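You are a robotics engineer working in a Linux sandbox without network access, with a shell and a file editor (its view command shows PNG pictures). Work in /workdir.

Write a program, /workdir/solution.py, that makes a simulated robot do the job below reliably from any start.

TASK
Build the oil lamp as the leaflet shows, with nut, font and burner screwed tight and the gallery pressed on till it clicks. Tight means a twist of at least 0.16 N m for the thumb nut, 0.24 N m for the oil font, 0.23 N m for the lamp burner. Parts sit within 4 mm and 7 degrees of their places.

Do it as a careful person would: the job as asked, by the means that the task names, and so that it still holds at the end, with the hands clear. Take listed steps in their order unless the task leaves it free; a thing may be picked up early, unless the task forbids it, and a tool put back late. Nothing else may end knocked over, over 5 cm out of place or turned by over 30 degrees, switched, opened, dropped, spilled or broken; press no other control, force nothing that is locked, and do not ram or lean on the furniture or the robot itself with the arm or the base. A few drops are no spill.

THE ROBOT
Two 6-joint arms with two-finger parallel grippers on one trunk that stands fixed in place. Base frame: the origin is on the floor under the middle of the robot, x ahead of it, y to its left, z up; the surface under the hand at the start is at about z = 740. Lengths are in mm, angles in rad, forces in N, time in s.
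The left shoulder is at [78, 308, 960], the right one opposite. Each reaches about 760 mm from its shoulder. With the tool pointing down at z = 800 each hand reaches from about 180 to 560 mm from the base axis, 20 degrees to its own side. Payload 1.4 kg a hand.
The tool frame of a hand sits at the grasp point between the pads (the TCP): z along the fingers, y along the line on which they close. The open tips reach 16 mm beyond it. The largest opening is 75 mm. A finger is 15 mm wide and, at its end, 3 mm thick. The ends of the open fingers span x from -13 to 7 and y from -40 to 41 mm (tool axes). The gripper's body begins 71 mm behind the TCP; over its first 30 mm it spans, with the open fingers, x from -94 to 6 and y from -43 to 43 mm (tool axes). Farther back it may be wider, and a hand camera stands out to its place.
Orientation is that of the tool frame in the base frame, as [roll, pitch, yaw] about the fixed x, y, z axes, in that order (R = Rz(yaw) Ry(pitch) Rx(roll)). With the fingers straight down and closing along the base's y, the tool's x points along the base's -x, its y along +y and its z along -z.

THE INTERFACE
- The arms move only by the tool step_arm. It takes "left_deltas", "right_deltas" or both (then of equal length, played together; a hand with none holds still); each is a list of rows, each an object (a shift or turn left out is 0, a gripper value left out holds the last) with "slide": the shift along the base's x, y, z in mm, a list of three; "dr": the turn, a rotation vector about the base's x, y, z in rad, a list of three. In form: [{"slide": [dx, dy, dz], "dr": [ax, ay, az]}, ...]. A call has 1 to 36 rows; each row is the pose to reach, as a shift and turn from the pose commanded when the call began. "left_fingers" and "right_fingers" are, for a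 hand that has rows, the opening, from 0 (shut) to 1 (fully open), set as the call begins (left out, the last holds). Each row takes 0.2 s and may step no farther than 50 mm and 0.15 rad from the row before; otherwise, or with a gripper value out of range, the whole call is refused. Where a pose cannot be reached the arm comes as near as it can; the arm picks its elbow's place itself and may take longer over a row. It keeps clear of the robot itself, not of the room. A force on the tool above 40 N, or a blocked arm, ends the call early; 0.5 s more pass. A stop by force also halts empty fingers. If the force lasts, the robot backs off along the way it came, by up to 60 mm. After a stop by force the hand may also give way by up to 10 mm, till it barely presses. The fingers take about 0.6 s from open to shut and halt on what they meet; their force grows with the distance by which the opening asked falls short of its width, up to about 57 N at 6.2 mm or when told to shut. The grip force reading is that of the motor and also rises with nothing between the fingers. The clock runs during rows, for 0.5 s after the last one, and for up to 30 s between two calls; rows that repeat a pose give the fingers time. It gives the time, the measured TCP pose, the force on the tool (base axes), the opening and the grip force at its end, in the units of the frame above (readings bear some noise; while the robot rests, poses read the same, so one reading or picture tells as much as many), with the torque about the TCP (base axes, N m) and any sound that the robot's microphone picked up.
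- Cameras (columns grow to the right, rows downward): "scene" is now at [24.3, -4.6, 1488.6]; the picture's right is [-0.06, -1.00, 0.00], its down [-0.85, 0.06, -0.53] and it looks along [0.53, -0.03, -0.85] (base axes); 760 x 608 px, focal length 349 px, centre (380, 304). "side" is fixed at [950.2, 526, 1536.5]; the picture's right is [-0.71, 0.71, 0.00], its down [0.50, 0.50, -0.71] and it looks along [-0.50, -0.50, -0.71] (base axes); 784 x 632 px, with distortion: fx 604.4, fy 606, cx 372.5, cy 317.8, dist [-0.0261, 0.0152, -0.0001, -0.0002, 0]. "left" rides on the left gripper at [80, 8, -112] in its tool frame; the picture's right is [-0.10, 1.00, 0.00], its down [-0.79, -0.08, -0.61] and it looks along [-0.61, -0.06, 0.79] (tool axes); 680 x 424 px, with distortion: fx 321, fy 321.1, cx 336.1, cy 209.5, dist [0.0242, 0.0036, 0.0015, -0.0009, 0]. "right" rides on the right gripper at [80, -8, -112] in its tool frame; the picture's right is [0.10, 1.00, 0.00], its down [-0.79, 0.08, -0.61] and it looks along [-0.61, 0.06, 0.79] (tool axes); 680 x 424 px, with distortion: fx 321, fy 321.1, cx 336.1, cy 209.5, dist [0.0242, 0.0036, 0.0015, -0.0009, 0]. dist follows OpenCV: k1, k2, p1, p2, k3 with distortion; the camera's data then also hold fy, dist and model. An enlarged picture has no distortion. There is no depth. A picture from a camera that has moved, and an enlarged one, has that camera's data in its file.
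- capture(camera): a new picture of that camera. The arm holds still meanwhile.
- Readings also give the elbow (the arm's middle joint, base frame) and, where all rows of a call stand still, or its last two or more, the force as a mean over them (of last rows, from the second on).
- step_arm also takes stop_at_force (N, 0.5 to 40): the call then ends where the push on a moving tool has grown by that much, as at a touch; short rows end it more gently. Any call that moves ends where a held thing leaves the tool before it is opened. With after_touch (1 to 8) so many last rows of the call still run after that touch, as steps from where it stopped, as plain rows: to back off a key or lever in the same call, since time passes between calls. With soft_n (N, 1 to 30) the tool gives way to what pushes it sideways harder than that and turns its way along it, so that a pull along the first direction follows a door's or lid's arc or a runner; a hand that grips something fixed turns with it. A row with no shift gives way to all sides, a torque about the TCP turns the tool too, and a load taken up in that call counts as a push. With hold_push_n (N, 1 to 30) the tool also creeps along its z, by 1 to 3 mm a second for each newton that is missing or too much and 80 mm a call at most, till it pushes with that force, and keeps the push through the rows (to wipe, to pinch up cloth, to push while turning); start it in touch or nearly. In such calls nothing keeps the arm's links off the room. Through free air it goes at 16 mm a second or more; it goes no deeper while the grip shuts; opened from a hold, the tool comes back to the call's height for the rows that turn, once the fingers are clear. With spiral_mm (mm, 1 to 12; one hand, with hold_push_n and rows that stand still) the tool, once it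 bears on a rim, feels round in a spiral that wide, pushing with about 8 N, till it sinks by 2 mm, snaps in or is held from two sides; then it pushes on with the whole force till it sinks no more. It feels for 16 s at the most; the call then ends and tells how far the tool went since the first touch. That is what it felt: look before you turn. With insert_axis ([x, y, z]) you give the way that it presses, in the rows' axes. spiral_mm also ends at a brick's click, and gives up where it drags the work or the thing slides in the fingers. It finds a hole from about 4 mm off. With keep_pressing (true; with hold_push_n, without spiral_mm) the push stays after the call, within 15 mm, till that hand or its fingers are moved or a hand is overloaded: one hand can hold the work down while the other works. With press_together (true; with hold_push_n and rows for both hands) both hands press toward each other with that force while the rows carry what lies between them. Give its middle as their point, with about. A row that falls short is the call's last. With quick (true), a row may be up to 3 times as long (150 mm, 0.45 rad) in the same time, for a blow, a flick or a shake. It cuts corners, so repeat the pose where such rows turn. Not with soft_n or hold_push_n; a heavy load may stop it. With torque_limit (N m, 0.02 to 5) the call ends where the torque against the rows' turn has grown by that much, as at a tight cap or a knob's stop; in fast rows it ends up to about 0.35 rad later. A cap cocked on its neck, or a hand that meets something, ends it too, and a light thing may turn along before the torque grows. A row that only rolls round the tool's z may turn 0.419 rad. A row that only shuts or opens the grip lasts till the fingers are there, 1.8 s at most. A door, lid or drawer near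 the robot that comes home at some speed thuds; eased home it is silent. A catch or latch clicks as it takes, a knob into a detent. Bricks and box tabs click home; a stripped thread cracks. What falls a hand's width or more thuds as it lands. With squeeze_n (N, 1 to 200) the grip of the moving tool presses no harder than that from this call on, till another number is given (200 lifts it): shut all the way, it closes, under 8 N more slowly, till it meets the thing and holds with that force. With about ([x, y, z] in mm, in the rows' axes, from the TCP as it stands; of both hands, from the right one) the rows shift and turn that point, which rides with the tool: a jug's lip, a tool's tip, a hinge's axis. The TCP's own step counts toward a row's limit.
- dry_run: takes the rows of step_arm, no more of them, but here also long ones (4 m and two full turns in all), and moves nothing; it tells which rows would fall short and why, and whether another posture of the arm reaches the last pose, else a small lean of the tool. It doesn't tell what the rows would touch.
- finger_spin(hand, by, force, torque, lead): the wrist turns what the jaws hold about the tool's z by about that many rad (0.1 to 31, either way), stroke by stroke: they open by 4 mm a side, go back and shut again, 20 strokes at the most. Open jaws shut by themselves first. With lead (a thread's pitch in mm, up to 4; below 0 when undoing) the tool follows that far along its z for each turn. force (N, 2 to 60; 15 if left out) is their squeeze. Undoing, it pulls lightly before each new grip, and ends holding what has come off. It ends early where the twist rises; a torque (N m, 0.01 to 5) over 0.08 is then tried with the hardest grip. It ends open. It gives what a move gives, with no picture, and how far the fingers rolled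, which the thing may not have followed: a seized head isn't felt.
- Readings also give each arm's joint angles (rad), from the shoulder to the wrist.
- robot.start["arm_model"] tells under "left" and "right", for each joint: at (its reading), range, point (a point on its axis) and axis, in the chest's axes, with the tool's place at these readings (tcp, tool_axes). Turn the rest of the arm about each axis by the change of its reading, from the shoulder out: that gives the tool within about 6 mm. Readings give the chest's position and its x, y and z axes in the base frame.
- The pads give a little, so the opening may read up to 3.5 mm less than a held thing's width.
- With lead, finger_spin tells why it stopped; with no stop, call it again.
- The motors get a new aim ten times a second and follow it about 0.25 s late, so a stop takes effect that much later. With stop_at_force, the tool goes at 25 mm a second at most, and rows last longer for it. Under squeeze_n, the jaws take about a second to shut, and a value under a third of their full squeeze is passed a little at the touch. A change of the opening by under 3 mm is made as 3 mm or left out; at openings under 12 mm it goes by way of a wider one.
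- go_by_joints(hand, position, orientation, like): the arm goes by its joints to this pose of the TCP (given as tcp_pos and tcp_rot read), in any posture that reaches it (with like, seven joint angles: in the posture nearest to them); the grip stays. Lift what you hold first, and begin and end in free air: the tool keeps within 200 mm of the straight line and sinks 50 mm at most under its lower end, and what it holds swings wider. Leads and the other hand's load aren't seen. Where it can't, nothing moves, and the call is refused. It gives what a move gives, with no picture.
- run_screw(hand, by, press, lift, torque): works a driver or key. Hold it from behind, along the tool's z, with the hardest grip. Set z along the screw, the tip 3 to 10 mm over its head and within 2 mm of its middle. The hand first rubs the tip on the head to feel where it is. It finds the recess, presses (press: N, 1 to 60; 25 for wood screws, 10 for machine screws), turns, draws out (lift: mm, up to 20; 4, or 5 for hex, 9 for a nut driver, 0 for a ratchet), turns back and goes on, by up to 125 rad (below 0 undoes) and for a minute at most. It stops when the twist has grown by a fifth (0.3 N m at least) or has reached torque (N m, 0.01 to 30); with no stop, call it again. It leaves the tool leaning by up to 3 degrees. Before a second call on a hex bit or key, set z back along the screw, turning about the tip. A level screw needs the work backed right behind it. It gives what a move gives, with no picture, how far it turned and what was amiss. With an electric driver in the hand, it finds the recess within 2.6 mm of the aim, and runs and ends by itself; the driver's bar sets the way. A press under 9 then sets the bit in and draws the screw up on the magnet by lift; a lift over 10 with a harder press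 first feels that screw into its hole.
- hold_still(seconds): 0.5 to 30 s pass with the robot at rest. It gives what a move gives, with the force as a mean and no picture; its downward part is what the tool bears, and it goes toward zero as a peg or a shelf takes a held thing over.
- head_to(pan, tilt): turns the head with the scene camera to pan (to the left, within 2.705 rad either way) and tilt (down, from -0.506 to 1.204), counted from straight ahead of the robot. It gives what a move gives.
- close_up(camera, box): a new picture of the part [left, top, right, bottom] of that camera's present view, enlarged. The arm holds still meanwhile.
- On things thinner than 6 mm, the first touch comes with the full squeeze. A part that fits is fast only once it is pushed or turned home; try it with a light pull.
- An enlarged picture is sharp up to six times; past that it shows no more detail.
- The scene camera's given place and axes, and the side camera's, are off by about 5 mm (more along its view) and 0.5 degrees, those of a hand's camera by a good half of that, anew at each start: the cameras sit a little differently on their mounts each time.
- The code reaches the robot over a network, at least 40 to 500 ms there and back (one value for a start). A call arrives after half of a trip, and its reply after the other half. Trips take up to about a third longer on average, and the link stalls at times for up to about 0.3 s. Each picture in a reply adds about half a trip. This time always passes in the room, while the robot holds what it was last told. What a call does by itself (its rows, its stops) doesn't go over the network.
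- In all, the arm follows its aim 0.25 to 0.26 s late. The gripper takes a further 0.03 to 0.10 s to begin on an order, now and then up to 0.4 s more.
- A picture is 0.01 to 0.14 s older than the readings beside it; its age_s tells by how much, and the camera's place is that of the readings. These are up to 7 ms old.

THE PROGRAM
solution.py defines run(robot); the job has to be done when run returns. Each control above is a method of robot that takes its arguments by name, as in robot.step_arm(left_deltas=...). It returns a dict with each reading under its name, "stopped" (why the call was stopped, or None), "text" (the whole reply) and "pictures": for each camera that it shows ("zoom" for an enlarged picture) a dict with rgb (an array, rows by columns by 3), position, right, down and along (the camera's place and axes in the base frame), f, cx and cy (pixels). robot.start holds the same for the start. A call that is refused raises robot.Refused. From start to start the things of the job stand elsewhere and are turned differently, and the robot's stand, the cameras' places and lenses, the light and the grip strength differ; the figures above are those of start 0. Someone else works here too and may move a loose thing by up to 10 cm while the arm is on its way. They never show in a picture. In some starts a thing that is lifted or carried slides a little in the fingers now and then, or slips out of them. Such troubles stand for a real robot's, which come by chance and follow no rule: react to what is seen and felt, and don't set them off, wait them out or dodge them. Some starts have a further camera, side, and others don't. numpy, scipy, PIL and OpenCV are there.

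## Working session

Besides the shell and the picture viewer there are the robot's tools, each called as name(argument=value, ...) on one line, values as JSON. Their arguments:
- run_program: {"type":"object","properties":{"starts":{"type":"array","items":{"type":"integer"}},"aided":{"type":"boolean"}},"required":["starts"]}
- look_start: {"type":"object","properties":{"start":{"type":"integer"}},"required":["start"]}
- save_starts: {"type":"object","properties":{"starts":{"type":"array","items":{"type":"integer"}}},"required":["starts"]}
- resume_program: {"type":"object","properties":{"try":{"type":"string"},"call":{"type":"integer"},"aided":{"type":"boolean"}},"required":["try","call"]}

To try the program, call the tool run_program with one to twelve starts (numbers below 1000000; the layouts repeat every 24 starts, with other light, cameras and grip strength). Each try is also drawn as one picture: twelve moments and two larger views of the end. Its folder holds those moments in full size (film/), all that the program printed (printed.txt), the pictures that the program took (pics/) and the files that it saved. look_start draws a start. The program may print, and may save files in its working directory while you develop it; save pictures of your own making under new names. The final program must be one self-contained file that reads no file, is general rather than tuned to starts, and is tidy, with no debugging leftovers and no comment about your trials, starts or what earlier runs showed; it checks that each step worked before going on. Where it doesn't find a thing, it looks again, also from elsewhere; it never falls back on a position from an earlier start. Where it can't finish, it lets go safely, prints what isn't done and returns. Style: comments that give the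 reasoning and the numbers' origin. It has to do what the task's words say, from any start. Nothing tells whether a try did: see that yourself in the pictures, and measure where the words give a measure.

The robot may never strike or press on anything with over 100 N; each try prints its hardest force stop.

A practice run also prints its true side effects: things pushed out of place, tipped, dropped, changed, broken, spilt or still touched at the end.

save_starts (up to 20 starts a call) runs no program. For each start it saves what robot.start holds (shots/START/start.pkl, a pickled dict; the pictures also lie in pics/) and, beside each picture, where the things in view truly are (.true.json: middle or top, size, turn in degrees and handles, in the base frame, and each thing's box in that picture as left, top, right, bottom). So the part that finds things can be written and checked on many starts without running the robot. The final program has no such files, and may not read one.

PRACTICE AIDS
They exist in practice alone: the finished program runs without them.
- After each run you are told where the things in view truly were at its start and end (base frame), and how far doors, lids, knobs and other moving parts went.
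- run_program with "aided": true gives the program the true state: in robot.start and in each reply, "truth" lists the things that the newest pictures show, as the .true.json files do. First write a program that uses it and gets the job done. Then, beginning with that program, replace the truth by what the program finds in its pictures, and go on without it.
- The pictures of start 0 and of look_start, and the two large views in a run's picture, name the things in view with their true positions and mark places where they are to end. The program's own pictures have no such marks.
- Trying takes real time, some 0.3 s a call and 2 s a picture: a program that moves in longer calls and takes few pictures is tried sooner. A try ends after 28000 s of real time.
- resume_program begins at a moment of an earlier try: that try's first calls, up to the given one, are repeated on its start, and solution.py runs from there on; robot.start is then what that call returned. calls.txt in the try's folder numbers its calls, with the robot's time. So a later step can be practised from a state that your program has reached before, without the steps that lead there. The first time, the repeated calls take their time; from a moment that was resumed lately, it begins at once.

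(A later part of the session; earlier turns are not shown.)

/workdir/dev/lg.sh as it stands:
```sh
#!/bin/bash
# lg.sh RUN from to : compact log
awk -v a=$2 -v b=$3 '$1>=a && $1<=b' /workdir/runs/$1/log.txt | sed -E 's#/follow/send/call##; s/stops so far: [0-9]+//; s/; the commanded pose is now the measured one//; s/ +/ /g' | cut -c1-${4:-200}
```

```bash
cd /workdir; for s in 0 2 5 7 9 10; do echo == $s $(grep -h "====" runs/029_start$s/log.txt | tail -1) pics $(ls runs/029_start$s/pics/*.png | wc -l); grep -h "TURN" runs/029_start$s/log.txt | sed -E 's/ +/ /g; s/TURN //; s/base \[//; s/, 824.0\]//; s/\.0//g' | awk '{l[NR]=$0; t[NR]=($5=="True" || $4=="True")} END{for(i=1;i<=NR;i++) if(t[i]||t[i+1]) print l[i]}' | cut -c1-170; done; ls -l --time-style=full-iso runs/029_start*/cp_finish.pkl runs/029_start*/lamp_used.py | awk '{print $7,$9}'
```

```text
== 0 1355 1742 ==== DONE finish cpu 113 pics 397
 520 729 nut False [11 12 7 7 7 10 4 9] med 08 3.90 z 145.4 yaw 15 true [883, 895] 160 387, 18 -97 0
 537 753 nut True [ 9 16 36 46] med 08 1.65 z 145.5 yaw -79 true [883, 895] 66 386, 18 -97 0
 682 950 font False [11 12 0 12 16] med 0.11 2.29 z 158.9 yaw 65 true [897, 969] 45 386, 18 -97 0
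 694 968 font True [ 9 12 47 54] med 0.11 1.65 z 158.5 yaw -30 true [896, 968] -49 387, 18 -97 0
 902 1243 burner False [20 8 14 12 11] med 0.12 2.28 z 220 yaw -57 true [959, 1000] -53 386, 18 -97 0
 915 1260 burner True [11 61 84] med 0.12 1.12 z 219.8 yaw -114 true [958, 999] -108 388, 20 -99 0
== 2 1451 2463 ==== FAILED finish cpu 192 pics 436
 620 1119 nut False [ 7 6 6 6 7 1 11 11] med 09 3.90 z 145.2 yaw 1 true [883, 895] 26 369, 18 172 0
 634 1146 nut True [ 7 6 16 38 46] med 09 2.15 z 144.3 yaw -122 true [883, 895] -86 369, 18 172 0
 773 1386 font False [19 14 10 10 9 12] med 0.11 2.59 z 158.5 yaw 44 true [897, 969] -118 369, 18 172 0
 787 1412 font True [ 7 17 15 39 54] med 0.11 2.15 z 158 yaw -79 true [896, 968] 122 369, 18 172 0
 983 1748 burner False [15 10 12 7 4] med 0.11 2.39 z 219.5 yaw -75 true [958, 999] -72 369, 18 172 0
 993 1764 burner True [54 82] med 0.11 0.62 z 219.9 yaw -106 true [958, 999] -105 369, 18 172 0
== 5 1657 2062 ==== DONE finish cpu 175 pics 542
 657 894 nut False [ 4 9 10 6 6 7 7 5] med 08 3.90 z 146 yaw -22 true [883, 895] -47 315, 43 115 0
 670 914 nut True [ 4 14 21 32] med 08 1.67 z 145.7 yaw -118 true [883, 895] -134 315, 43 115 0
 814 1106 font False [13 10 13 13 9 25] med 09 2.87 z 157.8 yaw -12 true [896, 968] -66 315, 43 115 0
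 824 1120 font True [39 57] med 09 0.34 z 157.7 yaw -32 true [896, 968] -86 315, 43 115 0
1012 1362 burner False [11 0 12 7 7 5] med 0.11 2.69 z 220 yaw -107 true [959, 1000] -106 315, 43 115 0
1024 1380 burner True [12 10 55 64] med 0.11 1.63 z 219.4 yaw 162 true [958, 999] 163 315, 43 115 0
== 7 1302 2123 ==== DONE finish cpu 129 pics 388
 663 1105 nut False [ 5 8 8 5 8 5 11 6] med 08 3.90 z 145.3 yaw 31 true [883, 895] -153 386, 12 -105 0
 678 1131 nut True [12 8 17 36 47] med 08 2.14 z 144.9 yaw -92 true [883, 895] 93 386, 12 -105 0
 834 1386 font False [ 9 11 12 18 10] med 0.10 2.38 z 158.7 yaw 56 true [897, 969] 148 386, 12 -105 0
 848 1407 font True [25 43 53] med 0.10 0.85 z 158.5 yaw 7 true [896, 968] 100 386, 12 -106 0
1057 1750 burner False [13 10 14 12 8] med 0.12 2.39 z 219.9 yaw 109 true [958, 999] 107 386, 12 -106 0
1067 1766 burner True [57 82] med 0.12 0.61 z 219.7 yaw 75 true [958, 999] 83 386, 12 -106 0
== 9 1719 2266 ==== DONE finish cpu 166 pics 492
 729 1021 nut False [ 9 11 14 10 13 18] med 08 2.78 z 145.1 yaw -51 true [883, 895] 138 423, 18 -124 0
 740 1037 nut True [48 55] med 08 0.64 z 144.8 yaw -88 true [883, 895] 115 423, 18 -124 0
 913 1272 font False [ 9 16 14 16 22] med 0.12 2.17 z 159.1 yaw -27 true [896, 968] 34 423, 17 -124 0
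 928 1290 font True [69 61] med 0.12 0.65 z 158.9 yaw -64 true [896, 968] 12 422, 17 -124 0
1178 1621 burner False [ 8 52] med 0.11 0.96 z 220.2 yaw -148 true [958, 999] -114 422, 17 -125 0
1193 1640 burner True [45 60] med 0.11 0.34 z 219.4 yaw -169 true [958, 999] -126 422, 17 -125 0
== 10 1323 1690 ==== DONE finish cpu 124 pics 404
 503 693 nut False [ 7 11 11 13 10 15 4 7] med 09 3.89 z 144.8 yaw -3 true [883, 895] -44 349, 57 168 0
 517 714 nut True [ 6 20 16 61 63] med 09 2.13 z 144.1 yaw -125 true [883, 895] -155 349, 57 168 0
 626 866 font False [13 14 15 7 7 7 4] med 0.12 3.49 z 158.7 yaw 166 true [897, 969] -6 349, 57 168 0
 643 892 font True [16 12 12 13 6 12 29 45] med 0.12 3.65 z 157.9 yaw -43 true [896, 968] 144 349, 57 168 0
 834 1142 burner False [ 6 9 3 11] med 0.12 1.89 z 219.7 yaw 11 true [959, 1000] 6 349, 57 168 0
 847 1161 burner True [ 9 8 15 53 93] med 0.12 2.10 z 218.9 yaw -111 true [958, 999] -103 349, 57 167 0
16:59:48.377031031 runs/029_start0/cp_finish.pkl
15:57:58.286726049 runs/029_start0/lamp_used.py
16:58:19.106093242 runs/029_start10/cp_finish.pkl
15:57:58.134646548 runs/029_start10/lamp_used.py
17:24:29.230732285 runs/029_start2/cp_finish.pkl
15:57:41.643655831 runs/029_start2/lamp_used.py
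17:13:44.652195085 runs/029_start5/cp_finish.pkl
15:57:41.452570323 runs/029_start5/lamp_used.py
17:08:27.062633755 runs/029_start7/cp_finish.pkl
15:57:40.767950123 runs/029_start7/lamp_used.py
17:18:42.867342490 runs/029_start9/cp_finish.pkl
15:57:41.137184461 runs/029_start9/lamp_used.py
```

```bash
cd /workdir; df -h . | tail -1; du -sh runs; dev/lg.sh 029_start7 1150 1225 230
```

```text
/dev/vda        252G  6.0G   76G   8% /
4.4G	runs
1150 1886 LOOK#1150 right add/put_on/inspect/close_look/look shade:0.94 chimn:0.65 font:0.88 holde:0.83 burne:0.78 wick:0.96 galle:0.84 | max move (0.4, 'gallery')
1150 1886 SITS gallery [0.7 0.8 3.4] [0.4 0.3] base err [-3.1 -3.7 0. ] tilt 0.0/0
1150 1886 !!!! Trouble: the gallery does not sit right. @ add
1151 1889 mv l 2 free_hands/release F [0.3 1.5 1. ] Mz 0.0 w 74.7 0.0
1152 1891 mv l 3 free_hands/release/fingers F [0.9 1.3 0.4] Mz -0.03 w 74.7 0.1
1153 1892 mv l 4 free_hands/back_off/glide F [-1.1 -2.2 -2.1] Mz 0.03 w 74.7 0.1
1154 1894 mv r 2 free_hands/release F [-0.7 -0.4 -0.5] Mz 0.0 w 63.5 0.1
1155 1895 mv r 3 free_hands/release/fingers F [2.3 0.7 0.9] Mz -0.04 w 74.5 0.1
1156 1897 mv r 4 free_hands/back_off/glide F [-2.2 -2.1 -3.6] Mz -0.01 w 74.5 0.2
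1157 1900 mv l 10 survey/park/travel/sweep F [-1.4 0.2 -2.5] Mz -0.06 w 74.7 0.0
1158 1903 mv r 9 survey/park/travel/sweep F [ 3.2 -1.9 5.6] Mz 0.12 w 74.5 0.0
1166 1903 LOOK#1159 scene survey crown:0.96 | max move (0.9, 'crown')
1166 1903 LOOK#1160 scene survey block:0.95 crown:0.96 base:0.90 dome:0.89 black:0.97 stem:0.96 bead:0.73 cup:0.96 font:0.85 holde:0.77 burne:0.71 wick:0.97 galle:0.71 | max move (0.5, 'stem')
1166 1903 LOOK#1161 scene survey shade:0.86 chimn:0.82 sprea:0.87 base:0.91 dome:0.90 black:0.97 stem:0.95 bead:0.83 cup:0.96 font:0.85 holde:0.77 burne:0.65 wick:0.97 galle:0.78 | max move (0.8, 'shade')
1166 1903 LOOK#1162 scene survey shade:0.88 sprea:0.89 | max move (0.1, 'shade')
1166 1903 LOOK#1163 scene survey leafl:1.00 | max move (0.1, 'leaflet')
1166 1903 LOOK#1164 scene survey leafl:0.97 block:1.00 holde:0.73 burne:0.72 wick:1.00 galle:0.60 | max move (0.2, 'block')
1166 1903 LOOK#1165 scene survey shade:0.78 holde:0.74 burne:0.76 wick:1.00 galle:0.65 | max move (0.3, 'shade')
1166 1903 LOOK#1166 scene survey shade:0.88 | max move (0.2, 'shade')
1166 1903 LOOK#1159 scene survey/find | max move 
1166 1903 LOOK#1160 scene survey/find | max move 
1166 1903 LOOK#1161 scene survey/find | max move 
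1166 1903 LOOK#1162 scene survey/find | max move 
1166 1903 LOOK#1163 scene survey/find | max move 
1166 1903 LOOK#1164 scene survey/find | max move 
1166 1903 LOOK#1165 scene survey/find | max move 
1166 1903 LOOK#1166 scene survey/find | max move 
1167 1903 LOOK#1167 scene add/check/look leafl:0.96 shade:0.88 block:0.87 crown:0.94 chimn:0.83 sprea:0.81 base:0.85 dome:0.86 stem:0.88 holde:0.79 burne:0.86 wick:0.93 galle:0.80 | max move (0.2, 'chimney')
1167 1903 PICK gallery right tilt 32 merit 13.3 rise 45 [383.6 9.1 977.4] 
1168 1914 mv r 10 add/fetch/take/pick/travel/sweep F [-3. -5.3 -5.7] Mz 0.01 w 64.6 0.0
1169 1914 LOOK#1169 right add/fetch/take/pick/check/look leafl:0.67 shade:0.92 chimn:0.33 font:0.83 holde:0.75 burne:0.81 wick:0.89 galle:0.85 | max move (0.5, 'gallery')
1169 1914 settled 0 [-1.2 -1.3 -0.9] bias [-0.4 -4.6 5. -8.8 0.4 -0.5]
1170 1916 mv r 3 add/fetch/take/pick/glide F [-6.4 -4.6 -4. ] Mz -0.01 w 64.6 0.1
1171 1916 LOOK#1171 right add/fetch/take/pick/check/close_look/look shade:0.87 chimn:0.74 sprea:0.27 font:0.84 holde:0.81 burne:0.93 wick:0.95 galle:0.87 | max move (0.3, 'gallery')
1172 1916 LOOK#1172 scene add/fetch/take/pick/check/close_look/look shade:0.93 chimn:0.82 sprea:0.88 | max move (0.4, 'chimney')
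1173 1919 mv r 1 add/fetch/take/pick/grasp/settle/glide F [1.1 0.4 2.1] Mz -0.01 w 64.6 0.1
1173 1919 settled 1 [ 0.5 0. -0.7] bias [-0.8 -2.8 2.8 -6.7 0.1 -0.7]
1174 1921 mv r 3 add/fetch/take/pick/grasp/fingers F [2.5 1.5 0.2] Mz -0.01 w 47.0 27.5
1174 1921 HELD gallery [-0.3 -0.1 0.4] [-0.4 0.3 -0. ] 
1175 1922 mv r 5 add/fetch/lift/glide F [-2. -1.8 -5. ] Mz 0.03 w 47.0 28.0
1176 1922 LOOK#1176 right add/fetch/check_hold chimn:0.54 sprea:0.65 font:0.95 holde:0.83 burne:0.75 wick:0.89 galle:0.91 | max move (0.9, 'gallery') | gallery [ 0.6 -0.2 274.3] [0.1 0.7]
1177 1926 mv l 8 add/put_on/watch/travel/sweep F [ 0.5 -1.1 4.1] Mz 0.0 w 74.7 0.2
1178 1926 LOOK#1178 left add/put_on/watch/check/look leafl:0.88 font:0.96 holde:0.80 burne:0.65 wick:0.59 galle:0.66 | max move (0.8, 'wick') | gallery [ 0.3 -0.3 274.6] [0.1 0.8]
1179 1929 mv r 16 add/put_on/travel/sweep F [-4. -5.2 -5.3] Mz 0.05 w 7.7 0.0 stopped in row 4 (right hand): the held thing left the tool
1180 1930 !!!! Trouble: the right arm stopped: stopped in row 4 (right hand): the held thing left the tool. @ add/put_on/travel/sweep/follow/send
1181 1932 mv l 2 free_hands/release F [ 0.6 0.7 -1.6] Mz 0.01 w 74.7 0.1
1182 1933 mv l 3 free_hands/release/fingers F [ 1.7 1.3 -1. ] Mz -0.06 w 74.7 0.0
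1183 1935 mv l 4 free_hands/back_off/glide F [ 0.2 -1. -1. ] Mz 0.01 w 74.7 0.0
1184 1936 mv r 2 free_hands/release F [ 0.7 -1.2 -0.3] Mz 0.02 w 0.0 0.0
1185 1938 mv r 3 free_hands/release/fingers F [-0.6 1.1 -0.3] Mz -0.01 w 16.9 0.0
1186 1940 mv r 4 free_hands/back_off/glide F [3.6 4.3 3.8] Mz -0.1 w 16.9 0.1
1187 1942 mv l 8 survey/park/travel/sweep F [-0.5 0.9 1.8] Mz -0.1 w 74.7 0.1
1188 1945 mv r 9 survey/park/travel/sweep F [3.4 2. 5. ] Mz 0.0 w 16.9 0.0
1196 1945 LOOK#1189 scene survey crown:0.95 | max move (0.1, 'crown')
1196 1945 LOOK#1190 scene survey block:0.95 crown:0.96 base:0.88 dome:0.91 black:0.97 stem:0.95 bead:0.77 cup:0.96 font:0.83 holde:0.69 burne:0.42 wick:0.40 | max move (1.0, 'wick')
1196 1945 LOOK#1191 scene survey shade:0.89 chimn:0.84 sprea:0.87 base:0.90 dome:0.86 black:0.97 stem:0.95 bead:0.80 cup:0.96 font:0.86 holde:0.72 burne:0.42 wick:0.42 | max move (0.8, 'spreader')
1196 1945 LOOK#1192 scene survey shade:0.86 sprea:0.85 | max move (0.1, 'spreader')
1196 1945 LOOK#1193 scene survey leafl:1.00 | max move (0.1, 'leaflet')
1196 1945 LOOK#1194 scene survey leafl:0.97 block:0.99 holde:0.60 burne:0.33 wick:0.28 | max move (0.1, 'leaflet')
1196 1945 LOOK#1195 scene survey shade:0.79 holde:0.61 burne:0.30 wick:0.31 | max move (0.3, 'shade')
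1196 1945 LOOK#1196 scene survey shade:0.87 | max move (0.2, 'shade')
1196 1945 LOOK#1189 scene survey/find | max move 
1196 1945 LOOK#1190 scene survey/find galle:0.43 | max move (0.0, 'gallery')
1196 1945 LOOK#1191 scene survey/find | max move 
1196 1945 LOOK#1192 scene survey/find | max move 
1196 1945 LOOK#1193 scene survey/find | max move 
1196 1945 LOOK#1194 scene survey/find | max move 
1196 1945 LOOK#1195 scene survey/find | max move 
1196 1945 LOOK#1196 scene survey/find | max move 
1197 1956 mv l 9 survey/examine/view_from/travel/sweep F [1.1 0. 1.4] Mz 0.07 w 74.7 0.2
1198 1956 LOOK#1198 left survey/examine/look leafl:0.94 block:0.93 crown:0.82 chimn:0.71 base:0.78 dome:0.86 black:0.76 stem:0.84 brass:0.53 bead:0.79 cup:0.86 nut:0.83 font:0.83 holde:0.60 wick:0.35 galle:0.02 | max move (0.3, 'c
1199 1956 LOOK#1199 left survey/examine/find | max move 
1200 1956 LOOK#1200 scene add/check/look leafl:0.96 block:0.87 crown:0.94 chimn:0.85 sprea:0.81 base:0.85 dome:0.83 stem:0.88 font:0.67 holde:0.73 burne:0.26 wick:0.36 galle:0.60 | max move (4.8, 'gallery')
1200 1956 PICK gallery left tilt 36 merit 10.2 rise 60 [555. 39.9 763.4] 
1201 1964 mv l 21 add/fetch/take/pick/travel/sweep F [-11.1 0.1 0. ] Mz -0.03 w 64.6 0.1
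1202 1964 LOOK#1202 left add/fetch/take/pick/check/look leafl:0.76 block:0.92 chimn:0.77 base:0.81 dome:0.66 black:0.68 galle:0.04 | max move (0.5, 'chimney')
1203 1964 LOOK#1203 left add/fetch/take/pick/check/close_look/look base:0.76 galle:0.06 | max move (0.0, 'gallery')
1203 1964 !!!! Trouble: the gallery is not where it should be. @ add/fetch/take/pick/check
1204 1967 mv l 2 free_hands/release F [ 4.3 0. -0.7] Mz 0.03 w 64.6 0.3
1205 1968 mv l 3 free_hands/release/fingers F [ 3.8 -1.1 -0.5] Mz 0.0 w 74.7 0.1
1206 1970 mv l 4 free_hands/back_off/glide F [-5. -0.6 -0.5] Mz 0.04 w 74.7 0.1
1207 1975 mv l 19 survey/park/travel/sweep F [3.5 1.4 5.3] Mz -0.01 w 74.7 0.0
1215 1975 LOOK#1208 scene survey crown:0.95 | max move (0.1, 'crown')
1215 1975 LOOK#1209 scene survey block:0.95 crown:0.96 base:0.88 dome:0.87 black:0.97 stem:0.96 bead:0.77 cup:0.98 font:0.83 holde:0.70 burne:0.38 wick:0.41 galle:0.74 | max move (6.0, 'gallery')
1215 1975 LOOK#1210 scene survey shade:0.88 chimn:0.80 sprea:0.89 base:0.88 dome:0.88 black:0.97 stem:0.95 bead:0.87 cup:0.96 font:0.83 holde:0.75 burne:0.45 wick:0.44 galle:0.81 | max move (0.9, 'chimney')
1215 1975 LOOK#1211 scene survey shade:0.88 sprea:0.87 | max move (0.1, 'spreader')
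1215 1975 LOOK#1212 scene survey leafl:1.00 | max move (0.1, 'leaflet')
1215 1975 LOOK#1213 scene survey leafl:0.96 block:1.00 holde:0.60 burne:0.33 wick:0.34 galle:0.87 | max move (0.2, 'block')
1215 1975 LOOK#1214 scene survey shade:0.81 holde:0.60 burne:0.29 wick:0.33 galle:0.82 | max move (0.4, 'gallery')
1215 1975 LOOK#1215 scene survey shade:0.87 | max move (0.1, 'shade')
1215 1975 LOOK#1208 scene survey/find | max move 
1215 1975 LOOK#1209 scene survey/find galle:0.59 | max move (21.2, 'gallery')
1215 1975 LOOK#1210 scene survey/find | max move 
1215 1975 LOOK#1211 scene survey/find | max move 
1215 1975 LOOK#1212 scene survey/find | max move 
1215 1975 LOOK#1213 scene survey/find | max move 
1215 1975 LOOK#1214 scene survey/find | max move 
1215 1975 LOOK#1215 scene survey/find | max move 
1216 1986 mv l 9 survey/examine/view_from/travel/sweep F [1.5 0.4 2.5] Mz -0.01 w 74.7 0.0
1217 1986 LOOK#1217 left survey/examine/look leafl:0.92 shade:0.44 block:0.82 chimn:1.00 base:0.86 dome:0.79 black:0.74 stem:0.84 brass:0.63 bead:0.78 cup:0.80 nut:0.88 font:0.77 holde:0.57 wick:0.29 galle:0.05 | max move (1.1, 'c
1218 1986 LOOK#1218 left survey/examine/find | max move 
1219 1986 LOOK#1219 scene add/check/look leafl:0.96 block:0.87 crown:0.94 chimn:0.85 base:0.85 dome:0.83 stem:0.88 font:0.67 holde:0.74 burne:0.27 wick:0.36 | max move (0.1, 'chimney')
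1219 1986 PICK gallery left tilt 66 merit 10.2 rise 60 [572.8 58.8 763.9] 
1220 1994 mv l 21 add/fetch/take/pick/travel/sweep F [-13.7 2.9 -0.9] Mz 0.06 w 64.6 0.0
1221 1994 LOOK#1221 left add/fetch/take/pick/check/look chimn:0.53 base:0.74 galle:0.01 | max move (0.3, 'chimney')
1222 1994 LOOK#1222 left add/fetch/take/pick/check/close_look/look galle:0.07 | max move (0.0, 'gallery')
1222 1994 !!!! Trouble: the gallery is not where it should be. @ add/fetch/take/pick/check
1223 1996 mv l 2 free_hands/release F [ 5.1 -0.6 -0.4] Mz 0.03 w 64.6 0.0
1224 1998 mv l 3 free_hands/release/fingers F [ 3.5 -1. -0.8] Mz -0.01 w 74.7 0.0
1225 2000 mv l 4 free_hands/back_off/glide F [ 1.4 0. -0.4] Mz 0.04 w 74.7 0.1
```

```bash
cd /workdir; cat dev/sv.py; cat dev/h.py
```

```text
"""sv.py RUN TAGREGEX|#n,n [cols] [before]: overlays of logged looks"""
from h import *
import re
def snaps(run):
    run=glob.glob(f'/workdir/runs/{run}*')[0]; out=[]; f=open(run+'/snaps.pkl','rb')
    fs=sorted([f for f in glob.glob(run+'/pics/*.png') if '/000_' not in f],key=lambda f:int(f.split('/')[-1].split('_')[0]))
    ns=[int(l.split()[0]) for l in open(run+'/calls.txt') if 'capture' in l or 'close_up' in l]
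    files=dict(zip(ns[::-1],fs[::-1]))
    while True:
        try: s=pickle.load(f)
        except EOFError: return out
        s['file']=files.get(s['pic']); s['W'].P=s['W'].P.astype(float); s['after'].P=s['W'].P; out.append(s)
def view(s): return View.of(s['cam'],loadpic(s['file']))
if __name__=='__main__':
    Z=snaps(sys.argv[1]); k=sys.argv[2]
    Z=[s for s in Z if (s['pic'] in eval('['+k[1:]+']') if k[0]=='#' else re.search(k,s['tag']))]
    Z=list({s['pic']:s for s in Z}.values())[:12]
    cols=int(sys.argv[3]) if len(sys.argv)>3 else 3
    save('a',[overlay(s['W' if len(sys.argv)>4 else 'after'],view(s),label=f"#{s['pic']} {s['cam']} {s['tag'][-40:]}") for s in Z],cols,*((680,424) if cols<3 else (530,330)))
"""offline helpers for the new code (lamp.py)"""
import os; os.environ['OPENBLAS_NUM_THREADS']='1'
import sys,json,glob,pickle,time; sys.path.insert(0,'/workdir')
from lamp import *
from PIL import Image
np.set_printoptions(precision=2,suppress=True,linewidth=170); cv2.setNumThreads(1)
NAME={'lamp base':'base','foot dome':'dome','black ring':'black ring','lamp stem':'stem','brass ring':'brass ring','glass bead':'bead','brass cup':'cup','shade holder':'holder','round wick':'wick','flame spreader':'spreader','glass chimney':'chimney','lamp shade':'shade','shade crown':'crown','thumb nut':'nut','oil font':'font','lamp burner':'burner'}
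def loadpic(f):
    p=json.load(open(f[:-4]+'.json')); p['rgb']=np.array(Image.open(f).convert('RGB')); return p
def save(name,ims,cols,w=None,h=None):
    w=w or max(i.shape[1] for i in ims); h=h or max(i.shape[0] for i in ims); o=Image.new('RGB',(w*cols,h*((len(ims)+cols-1)//cols)))
    for k,i in enumerate(ims):
        s=min(w/i.shape[1],h/i.shape[0]); o.paste(Image.fromarray(i).resize((int(i.shape[1]*s),int(i.shape[0]*s)),Image.LANCZOS),((k%cols)*w,(k//cols)*h))
    o.save('/workdir/pics/'+name+'.png')
def layout(st):
    t=[]
    for f in glob.glob(f'/workdir/shots/{st%24}/pics/*.true.json'): x=json.load(open(f)); t+=x if isinstance(x,list) else x['things']
    return {NAME[x['name']]:pose(rz(x['yaw']*DEG),[*x['centre'][:2],740]) for x in t}
def overlay(W,v,names=None,label=None):
    im=v.rgb.copy()
    for n,(o,J) in W.outlines(v,list(W.local) if names is None else names,300).items():
        for u in o.uv: cv2.circle(im,tuple(np.round(u*16).astype(int).tolist()),9,(255,0,0),-1,cv2.LINE_AA,4)
    if label: cv2.putText(im,label,(4,16),0,0.6,(255,255,0),2)
    return im
MOUNT={'left':pose(rot([-0.4965,-0.5475,1.602]),[80.05,7.7,-111.1]),'right':pose(rot([-0.5338,-0.4842,1.4154]),[80.1,-7.7,-111.0])}
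def survey(st):
    fs=sorted(glob.glob(f'/workdir/runs/024_start{st}/pics/0[01]*.png')); fs=[f for f in fs if '000_' not in f and ('scene' in f or 'zoom' in f)]
    W=World(MOUNT)
    for h in SIDE: W.move_arm(h,np.array([0.9*SIDE[h],-0.1,1.8,1.3,0,0])); W.width[h]=75
    return W,[View.of('scene',loadpic(f)) for f in fs]
```

```bash
cd /workdir/dev; python3 sv.py 029_start7 '#1178,1190,1198,1199' 2; cp ../pics/a.png ../pics/b.png; cd ..; dev/lg.sh 029_start10 990 1065 200 | grep -v "scene survey"
```

```text
 990 1310 LOOK#990 scene add/check/look leafl:0.94 shade:0.91 block:0.80 crown:0.94 chimn:0.80 sprea:0.62 base:0.87 dome:0.79 font:0.88 holde:0.79 burne:0.69 wick:0.90 galle:0.87 | max move (0.1, 'sha
 990 1310 PICK gallery left tilt 20 merit 16.6 rise 45 [343.8 56.6 977.4] 
 991 1317 mv l 12 add/fetch/take/pick/travel/sweep F [-6.2 6.6 -6.1] Mz -0.08 w 64.1 0.1
 992 1317 LOOK#992 left add/fetch/take/pick/check/look leafl:0.88 block:0.88 crown:0.83 font:0.91 holde:0.78 burne:0.83 wick:0.88 galle:0.85 | max move (0.9, 'gallery')
 992 1317 settled 0 [ 1.4 -0.2 -3.2] bias [-1. -1.7 -1.2 -6.6 -0.6 -0.2]
 993 1318 mv l 3 add/fetch/take/pick/glide F [ 3.6 -3.1 2.6] Mz 0.03 w 64.1 0.1
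 994 1318 LOOK#994 left add/fetch/take/pick/check/close_look/look leafl:0.95 block:0.95 crown:0.62 font:0.92 holde:0.82 burne:0.85 wick:0.91 galle:0.91 | max move (0.5, 'gallery')
 995 1320 mv l 1 add/fetch/take/pick/grasp/settle/glide F [ 2.9 -2.2 1.3] Mz 0.03 w 64.1 0.0
 996 1320 mv l 1 add/fetch/take/pick/grasp/settle/glide F [-5.1 3.1 -4.2] Mz -0.07 w 64.1 0.1
 997 1321 mv l 1 add/fetch/take/pick/grasp/settle/glide F [-5.5 4.6 -4.5] Mz 0.0 w 64.1 0.1
 998 1322 mv l 1 add/fetch/take/pick/grasp/settle/glide F [ 2.2 -2.6 1.2] Mz 0.02 w 64.1 0.1
 999 1323 mv l 1 add/fetch/take/pick/grasp/settle/glide F [ 1.7 -2.1 1.6] Mz 0.03 w 64.1 0.1
 999 1323 settled 5 [ 0.2 -0.1 0.4] bias [ 3.3 -7.2 10.8 -9.4 2.9 2.3]
1000 1324 mv l 3 add/fetch/take/pick/grasp/fingers F [-6.9 2.7 -0.3] Mz 0.13 w 47.5 29.0
1000 1324 HELD gallery [-1.1 -0. -0.5] [-0.2 -0.1 0.2] 
1001 1326 mv l 5 add/fetch/lift/glide F [-6.8 3.3 -6.9] Mz 0.09 w 48.2 0.1
1002 1326 LOOK#1002 left add/fetch/check_hold leafl:1.00 block:1.00 crown:0.80 font:0.93 holde:0.85 burne:0.57 wick:0.07 galle:0.38 | max move (3.7, 'gallery') | gallery [ 1.9 0.5 273.1] [ 0.4 -0.9]
1002 1326 LOOK#1002 left add/fetch/check_hold/try_out galle:0.85 | max move (0.9, 'gallery') | gallery [ 1.1 0.4 256.7] [5.7 4.3]
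1002 1326 !!!! Trouble: the gallery cannot be put down as it is held. @ add/put_on/place_for
1003 1328 mv l 3 free_hands/lift/glide F [ 0.1 -1.3 1. ] Mz -0.04 w 7.2 0.0 stopped in row 1 (left hand): the held thing left the tool
1004 1328 !!!! Trouble: the left arm stopped: stopped in row 1 (left hand): the held thing left the tool. @ free_hands/lift/glide/follow/send
1005 1330 mv l 2 free_hands/release F [ 0.2 -0.1 0.3] Mz -0.03 w 0.0 0.1
1006 1331 mv l 3 free_hands/release/fingers F [ 0.3 -0.9 0.5] Mz -0.04 w 16.9 0.1
1007 1332 mv l 4 free_hands/back_off/glide F [-4. 2.6 -5.4] Mz 0.03 w 16.9 0.0
1008 1335 mv l 12 survey/park/travel/sweep F [ 1.2 -1.7 1.4] Mz 0.01 w 16.9 0.1
1017 1343 mv l 13 survey/examine/view_from/travel/sweep F [ 5.9 -0.6 1.4] Mz 0.07 w 74.9 0.0
1018 1343 LOOK#1018 left survey/examine/look leafl:0.79 block:0.90 crown:0.80 chimn:0.63 base:0.94 dome:0.77 black:0.74 stem:0.89 brass:0.57 bead:0.72 cup:0.82 nut:0.90 font:0.78 holde:0.39 galle:0.07
1019 1343 LOOK#1019 left survey/examine/find | max move 
1020 1343 LOOK#1020 scene add/check/look leafl:0.94 block:0.79 crown:0.96 sprea:0.62 base:0.79 dome:0.86 font:0.68 holde:0.77 burne:0.63 wick:1.00 | max move (0.1, 'crown')
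1020 1343 PICK gallery left tilt -30 merit 15.5 rise 60 [485.5 53.9 764. ] 
1021 1347 mv l 5 add/fetch/take/pick/travel/sweep F [-3.2 1.1 1.3] Mz -0.03 w 64.1 0.0
1022 1347 LOOK#1022 left add/fetch/take/pick/check/look leafl:0.85 block:0.96 crown:0.89 base:0.74 dome:0.85 black:0.65 stem:0.79 brass:0.71 bead:0.53 cup:0.71 nut:0.73 font:0.74 galle:0.09 | max move
1023 1347 LOOK#1023 left add/fetch/take/pick/check/close_look/look leafl:0.97 block:0.94 crown:0.94 base:0.67 galle:0.13 | max move (0.1, 'crown')
1023 1347 !!!! Trouble: the gallery is not where it should be. @ add/fetch/take/pick/check
1024 1348 mv l 2 free_hands/release F [1.9 0.2 0.2] Mz -0.02 w 64.1 0.0
1025 1350 mv l 3 free_hands/release/fingers F [ 0.6 0.9 -0.7] Mz 0.0 w 74.9 0.0
1026 1351 mv l 4 free_hands/back_off/glide F [ 6.9 -0.6 -2. ] Mz 0.06 w 74.9 0.1
1027 1354 mv l 13 survey/park/travel/sweep F [1.3 0.8 0.3] Mz -0.06 w 74.9 0.1
1036 1362 mv l 13 survey/examine/view_from/travel/sweep F [-2.6 0.1 1. ] Mz 0.07 w 74.9 0.1
1037 1362 LOOK#1037 left survey/examine/look leafl:0.87 block:0.92 crown:0.83 chimn:0.71 base:0.96 dome:0.77 black:0.77 stem:0.87 brass:0.47 bead:0.72 cup:0.83 nut:0.84 font:0.83 holde:0.61 galle:0.06
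1038 1362 LOOK#1038 left survey/examine/find | max move 
1039 1362 LOOK#1039 scene add/check/look leafl:0.94 block:0.79 crown:0.98 sprea:0.62 base:0.81 dome:0.83 font:0.68 holde:0.79 burne:0.62 wick:1.00 | max move (0.1, 'crown')
1039 1362 PICK gallery left tilt -36 merit 10.8 rise 59 [486.3 51.2 764.1] 
1040 1366 mv l 9 add/fetch/take/pick/travel/sweep F [1.9 0.5 1.4] Mz 0.0 w 64.1 0.1
1041 1366 LOOK#1041 left add/fetch/take/pick/check/look leafl:0.93 block:0.96 crown:0.84 base:0.65 dome:0.86 black:0.65 stem:0.64 brass:0.62 bead:0.49 cup:0.70 font:0.67 galle:0.06 | max move (0.0, 's
1042 1366 LOOK#1042 left add/fetch/take/pick/check/close_look/look leafl:0.95 block:0.97 crown:0.94 base:0.65 galle:0.09 | max move (0.0, 'leaflet')
1042 1366 !!!! Trouble: the gallery is not where it should be. @ add/fetch/take/pick/check
1043 1367 mv l 2 free_hands/release F [-4.2 0.5 0. ] Mz 0.09 w 64.1 0.1
1044 1369 mv l 3 free_hands/release/fingers F [ 0.9 -0.4 -0.2] Mz 0.03 w 74.9 0.1
1045 1370 mv l 4 free_hands/back_off/glide F [ 2.3 -1.1 -1.4] Mz 0.13 w 74.9 0.0
1046 1373 mv l 13 survey/park/travel/sweep F [-3.5 -2.2 -6.4] Mz 0.05 w 74.9 0.0
1055 1384 mv l 9 survey/hunt/view_from/travel/sweep F [2.1 2.3 3.8] Mz -0.06 w 74.9 0.1
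1056 1384 LOOK#1056 left survey/hunt/look leafl:0.80 crown:1.00 font:0.84 holde:0.78 burne:0.42 wick:0.70 | max move (0.0, 'wick')
1057 1384 LOOK#1057 left survey/hunt/find_on_lamp/try_out galle:0.89 | max move (3.7, 'gallery')
1058 1384 LOOK#1058 scene add/check/look leafl:0.94 shade:0.88 block:0.75 crown:0.94 chimn:0.87 sprea:0.62 base:0.87 dome:0.83 font:0.73 holde:0.81 burne:0.65 wick:0.93 galle:0.89 | max move (3.6, 'ga
1058 1384 PICK gallery left tilt 20 merit 19.1 rise 45 [344.4 57. 976.4] 
1059 1387 mv l 6 add/fetch/take/pick/travel/sweep F [-4.7 5.1 -5.5] Mz -0.09 w 64.1 0.0
1060 1387 LOOK#1060 left add/fetch/take/pick/check/look leafl:0.92 shade:0.67 crown:0.97 chimn:0.77 font:0.95 holde:0.84 burne:0.53 wick:0.95 galle:0.83 | max move (0.6, 'gallery')
1061 1388 mv l 1 add/fetch/take/pick/settle/glide F [0.8 0.4 0.3] Mz -0.04 w 64.1 0.0
1061 1388 settled 1 [-0.6 -2.3 -0.2] bias [-1.6 0.7 -0.7 -0.2 -0.6 -1.6]
1062 1390 mv l 3 add/fetch/take/pick/glide F [ 2.7 -2.9 4.5] Mz 0.03 w 64.1 0.1
1063 1390 LOOK#1063 left add/fetch/take/pick/check/close_look/look crown:1.00 chimn:0.88 font:0.86 holde:0.85 burne:0.54 wick:0.94 galle:0.82 | max move (0.5, 'gallery')
1064 1391 mv l 1 add/fetch/take/pick/grasp/settle/glide F [ 6.3 -4.7 3.5] Mz 0.03 w 64.1 0.1
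1064 1391 settled 1 [ 0.3 -0.6 0.9] bias [-2.4 0.4 -0.9 -0.4 -0.9 -2. ]
1065 1392 mv l 3 add/fetch/take/pick/grasp/fingers F [ 4.1 -3.9 2.9] Mz -0.08 w 49.0 0.0
1065 1392 HELD gallery [-0.6 0. -1. ] [ 0. -0.2 0.1] 
```

View /workdir/pics/b.png

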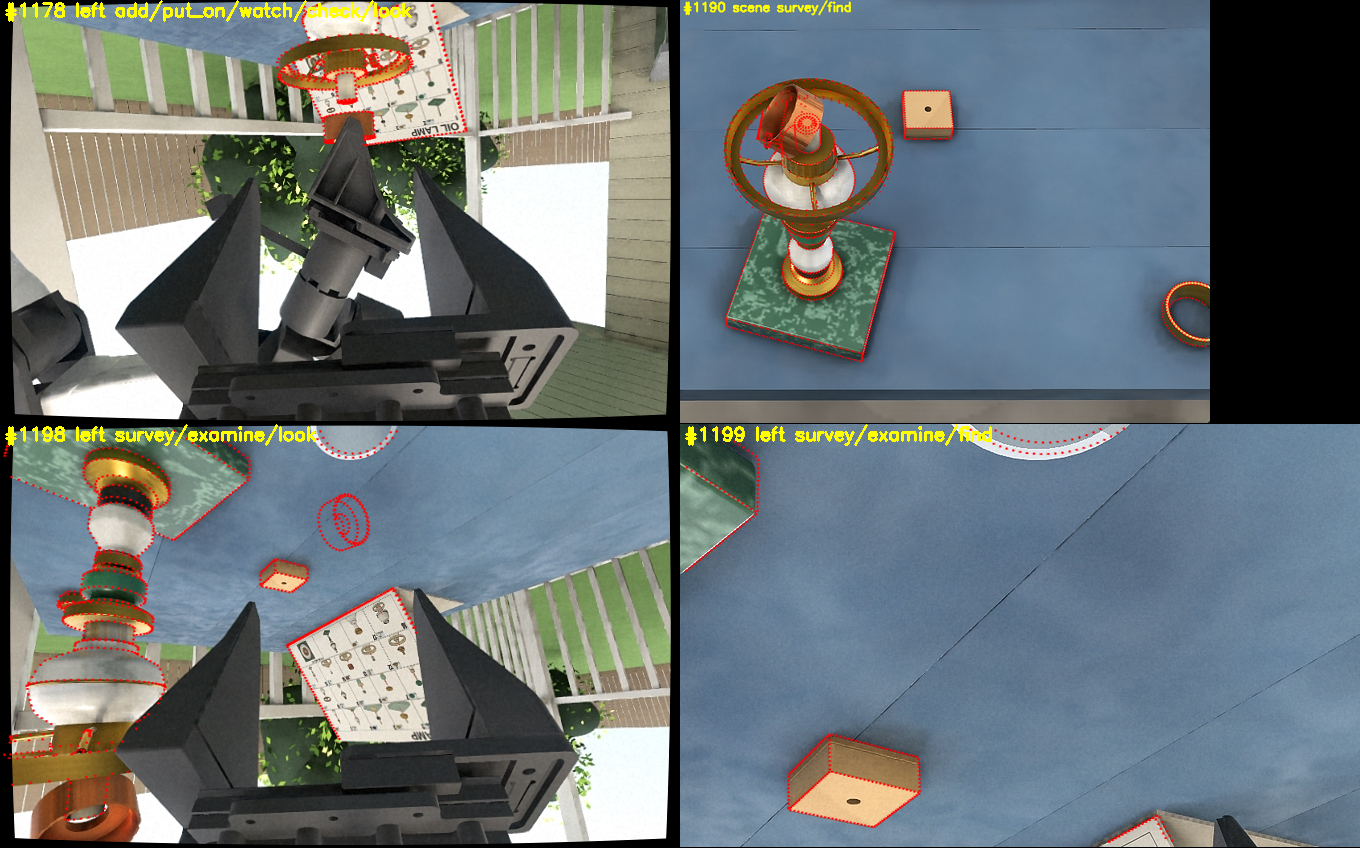

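```bash
cd /workdir; dev/lg.sh 029_start2 1432 1451 220 | head -32; echo; dev/lg.sh 029_start10 1236 1246 220; echo; dev/lg.sh 029_start5 216 226 200; for s in 0 2 5 7 9 10; do grep -h "grasp/fingers" runs/029_start$s/log.txt | sed -E 's/.* w ([0-9.]+) ([0-9.]+).*/\1:\2/' | awk -F: '$2<20' | tr '\n' ' '; echo; done
```

```text
1432 2430 LOOK#1432 scene add/check/look leafl:0.96 crown:0.85 base:0.85 dome:0.83 stem:1.00 holde:0.89 galle:0.43 shade:0.80 | max move (0.6, 'stem')
1432 2430 PICK crown left tilt 38 merit 10.6 rise 45 [ 307.1 -228.4 740.3] err [ 1.1 -2.4 0.8] tilt 0.0/0
1433 2436 mv r 9 add/fetch/take/pick/park/travel/sweep F [-1.8 1.3 -4.5] Mz -0.01 w 75.0 0.2
1434 2440 mv l 18 add/fetch/take/pick/travel/sweep F [-0.3 0.2 0.9] Mz 0.02 w 73.8 0.0
1435 2440 LOOK#1435 left add/fetch/take/pick/check/look leafl:0.91 crown:0.95 | max move (1.8, 'crown')
1436 2442 mv l 2 add/fetch/take/pick/settle/glide F [ 1.7 -5. -0.9] Mz 0.01 w 73.8 0.1
1437 2444 mv l 1 add/fetch/take/pick/settle/glide F [ 1.3 -1.8 0.1] Mz -0.01 w 73.8 0.1
1437 2444 settled 2 [-2.5 6.7 -9.2] bias [ -4.9 -6.9 -6.5 -11.7 -4.9 -2.9]
1438 2445 mv l 3 add/fetch/take/pick/glide F [-3.4 7.1 0.6] Mz -0.05 w 73.8 0.1
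1439 2445 LOOK#1439 left add/fetch/take/pick/check/close_look/look leafl:0.94 crown:0.93 | max move (0.4, 'crown')
1440 2447 mv l 2 add/fetch/take/pick/grasp/settle/glide F [-6.1 8. 2. ] Mz 0.07 w 73.8 0.0
1441 2448 mv l 1 add/fetch/take/pick/grasp/settle/glide F [-2.7 6.4 0.9] Mz 0.03 w 73.8 0.1
1442 2450 mv l 1 add/fetch/take/pick/grasp/settle/glide F [-0.4 -0.3 0.8] Mz 0.0 w 73.8 0.1
1443 2451 mv l 1 add/fetch/take/pick/grasp/settle/glide F [0. 0.6 1.4] Mz -0.01 w 73.8 0.0
1444 2452 mv l 1 add/fetch/take/pick/grasp/settle/glide F [ 1.6 -6.4 -1.3] Mz 0.06 w 73.8 0.1
1445 2453 mv l 1 add/fetch/take/pick/grasp/settle/glide F [ 4.2 -7.4 -1.1] Mz -0.02 w 73.8 0.0
1445 2453 settled 6 [ 0.8 0.5 -0.2] bias [-3.4 2.1 -3.2 -0.2 -4.3 -2.2]
1446 2455 mv l 3 add/fetch/take/pick/grasp/fingers F [-4. 8.9 1.9] Mz -0.06 w 57.0 26.5
1446 2455 HELD crown [-0.1 -0. -0.3] [-0.1 0. -0.1] err [ 0.5 -0.5 -0.2] tilt 0.0/0
1447 2457 mv l 4 add/fetch/lift/glide F [ 1.1 -3.9 -1.1] Mz 0.01 w 57.0 25.9
1448 2457 LOOK#1448 left add/fetch/check_hold crown:0.94 | max move (1.4, 'crown')
1449 2460 mv l 6 add/put_on/bring_near/travel/sweep F [ 3.9 -6.6 -3.2] Mz -0.02 w 57.0 26.3
1450 2463 mv r 9 add/put_on/watch/travel/sweep F [ 1.7 -1.8 2.6] Mz 0.0 w 75.0 0.0
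1451 2463 LOOK#1451 right add/put_on/watch/check/look leafl:0.88 chimn:0.70 shade:0.73 | max move (0.5, 'shade')
1451 2463 !!!! Trouble: the left arm finds no way. @ add/put_on/travel/way
1451 2463 !!!! Trouble: the left arm finds no way. @ free_hands/set_down/travel/way
1451 2463 !!!! Trouble: the left arm finds no way. @ free_hands/set_down/travel/way
1451 2463 !!!! Trouble: the left arm finds no way. @ free_hands/set_down/travel/way
1451 2463 !!!! Trouble: the left arm finds no way. @ free_hands/set_down/travel/way
1451 2463 !!!! Trouble: the left arm finds no way. @ free_hands/set_down/travel/way
1451 2463 !!!! Trouble: the left arm finds no way. @ free_hands/set_down/travel/way
1451 2463 !!!! Trouble: the left arm finds no way. @ free_hands/set_down/travel/way

1236 1584 mv l 2 add/fetch/take/pick/grasp/settle/glide F [ 1.2 -1.9 2. ] Mz 0.02 w 74.2 0.0
1237 1585 mv l 1 add/fetch/take/pick/grasp/settle/glide F [ 2.7 -5.9 -1. ] Mz 0.01 w 74.2 0.1
1238 1586 mv l 1 add/fetch/take/pick/grasp/settle/glide F [-1.4 1.6 0.8] Mz 0.03 w 74.2 0.0
1239 1587 mv l 1 add/fetch/take/pick/grasp/settle/glide F [-2.1 3.2 1.4] Mz 0.03 w 74.2 0.0
1240 1588 mv l 1 add/fetch/take/pick/grasp/settle/glide F [-0.8 0.6 -0.5] Mz 0.0 w 74.2 0.0
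1241 1588 mv l 1 add/fetch/take/pick/grasp/settle/glide F [ 0.4 -1.6 0.1] Mz -0.01 w 74.2 0.1
1241 1588 settled 6 [-0.2 -0.4 0.2] bias [ 1.3 -2.3 0. -2.9 -0.3 0. ]
1242 1590 mv l 3 add/fetch/take/pick/grasp/fingers F [ 2.9 -4.4 0.6] Mz 0.0 w 58.0 28.4
1242 1590 HELD crown [-0.4 -0. 0.4] [-0.2 0.2 -0.1] err [-5. -1.6 -0.1] tilt 0.0/0
1243 1591 mv l 4 add/fetch/lift/glide F [-0.8 3.1 -2.7] Mz -0.08 w 58.0 28.7
1244 1591 LOOK#1244 left add/fetch/check_hold leafl:0.97 block:0.97 base:0.64 crown:0.94 | max move (1.0, 'crown')
1245 1594 mv r 10 add/put_on/watch/travel/sweep F [ 2.6 -1. 1.3] Mz -0.05 w 74.5 0.1
1246 1594 LOOK#1246 right add/put_on/watch/check/look leafl:0.92 holde:0.71 chimn:0.83 shade:0.78 | max move (1.6, 'chimney')
1246 1594 !!!! Trouble: the left arm finds no way. @ add/put_on/travel/way

 216 313 LOOK#216 right add/fetch/take/pick/check/look shade:0.60 stem:0.88 chimn:0.66 brass:0.75 nut:0.72 wick:0.42 bead:0.48 | max move (1.5, 'stem')
 216 313 settled 0 [ 0.7 -2.1 -3.4] bias [-1.1 -1. -0.9 -1. -0.3 -0.1]
 217 315 mv r 4 add/fetch/take/pick/glide F [-2.8 -8.5 1.3] Mz -0.01 w 55.9 0.1
 218 315 LOOK#218 right add/fetch/take/pick/check/close_look/look stem:0.92 chimn:0.66 nut:0.78 wick:0.87 | max move (0.2, 'stem')
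 219 316 mv r 2 add/fetch/take/pick/grasp/settle/glide F [ 2.5 7.7 -0.7] Mz 0.01 w 55.9 0.1
 220 317 mv r 1 add/fetch/take/pick/grasp/settle/glide F [-2.8 -6. 1.5] Mz 0.0 w 55.9 0.0
 221 318 mv r 1 add/fetch/take/pick/grasp/settle/glide F [-0.3 -2.6 0. ] Mz -0.04 w 55.9 0.0
 222 319 mv r 1 add/fetch/take/pick/grasp/settle/glide F [-1.5 -6.8 -0.2] Mz 0.01 w 55.9 0.1
 223 320 mv r 1 add/fetch/take/pick/grasp/settle/glide F [ 1.6 3.9 -0.7] Mz -0.02 w 55.9 0.1
 223 320 settled 5 [-0.3 0.4 0. ] bias [-1. 0.9 2. -1. -0.9 0.7]
 224 321 mv r 3 add/fetch/take/pick/grasp/fingers F [-2.7 -8.3 1.5] Mz -0.07 w 37.9 28.6
 224 321 HELD stem [-0.5 -0. -0.3] [-0. -0.2 0.2] err [7.2 4.9 0.7] tilt 0.0/0
 225 322 mv r 4 add/fetch/lift/glide F [ 1. 2.8 -1.6] Mz -0.05 w 37.9 28.1
 226 322 LOOK#226 right add/fetch/check_hold chimn:0.76 brass:0.40 wick:0.71 stem:0.89 | max move (0.4, 'stem')
 226 322 !!!! Trouble: the left arm finds no way. @ add/put_on/watch/travel/way
39.5:19.5 17.3:6.9 
37.2:18.7 17.1:13.8 37.2:19.5 17.1:8.2 46.5:11.5 19.8:0.1 
17.2:9.5 17.7:4.6 16.8:14.4 19.0:0.0 17.3:7.5 16.8:14.8 19.4:0.1 
17.3:5.1 27.4:18.7 17.6:6.0 
19.1:0.1 20.0:0.1 47.3:18.4 19.6:0.0 
19.8:0.0 47.5:18.0 47.5:19.0 49.0:0.0 18.0:0.1 58.0:19.5 
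```

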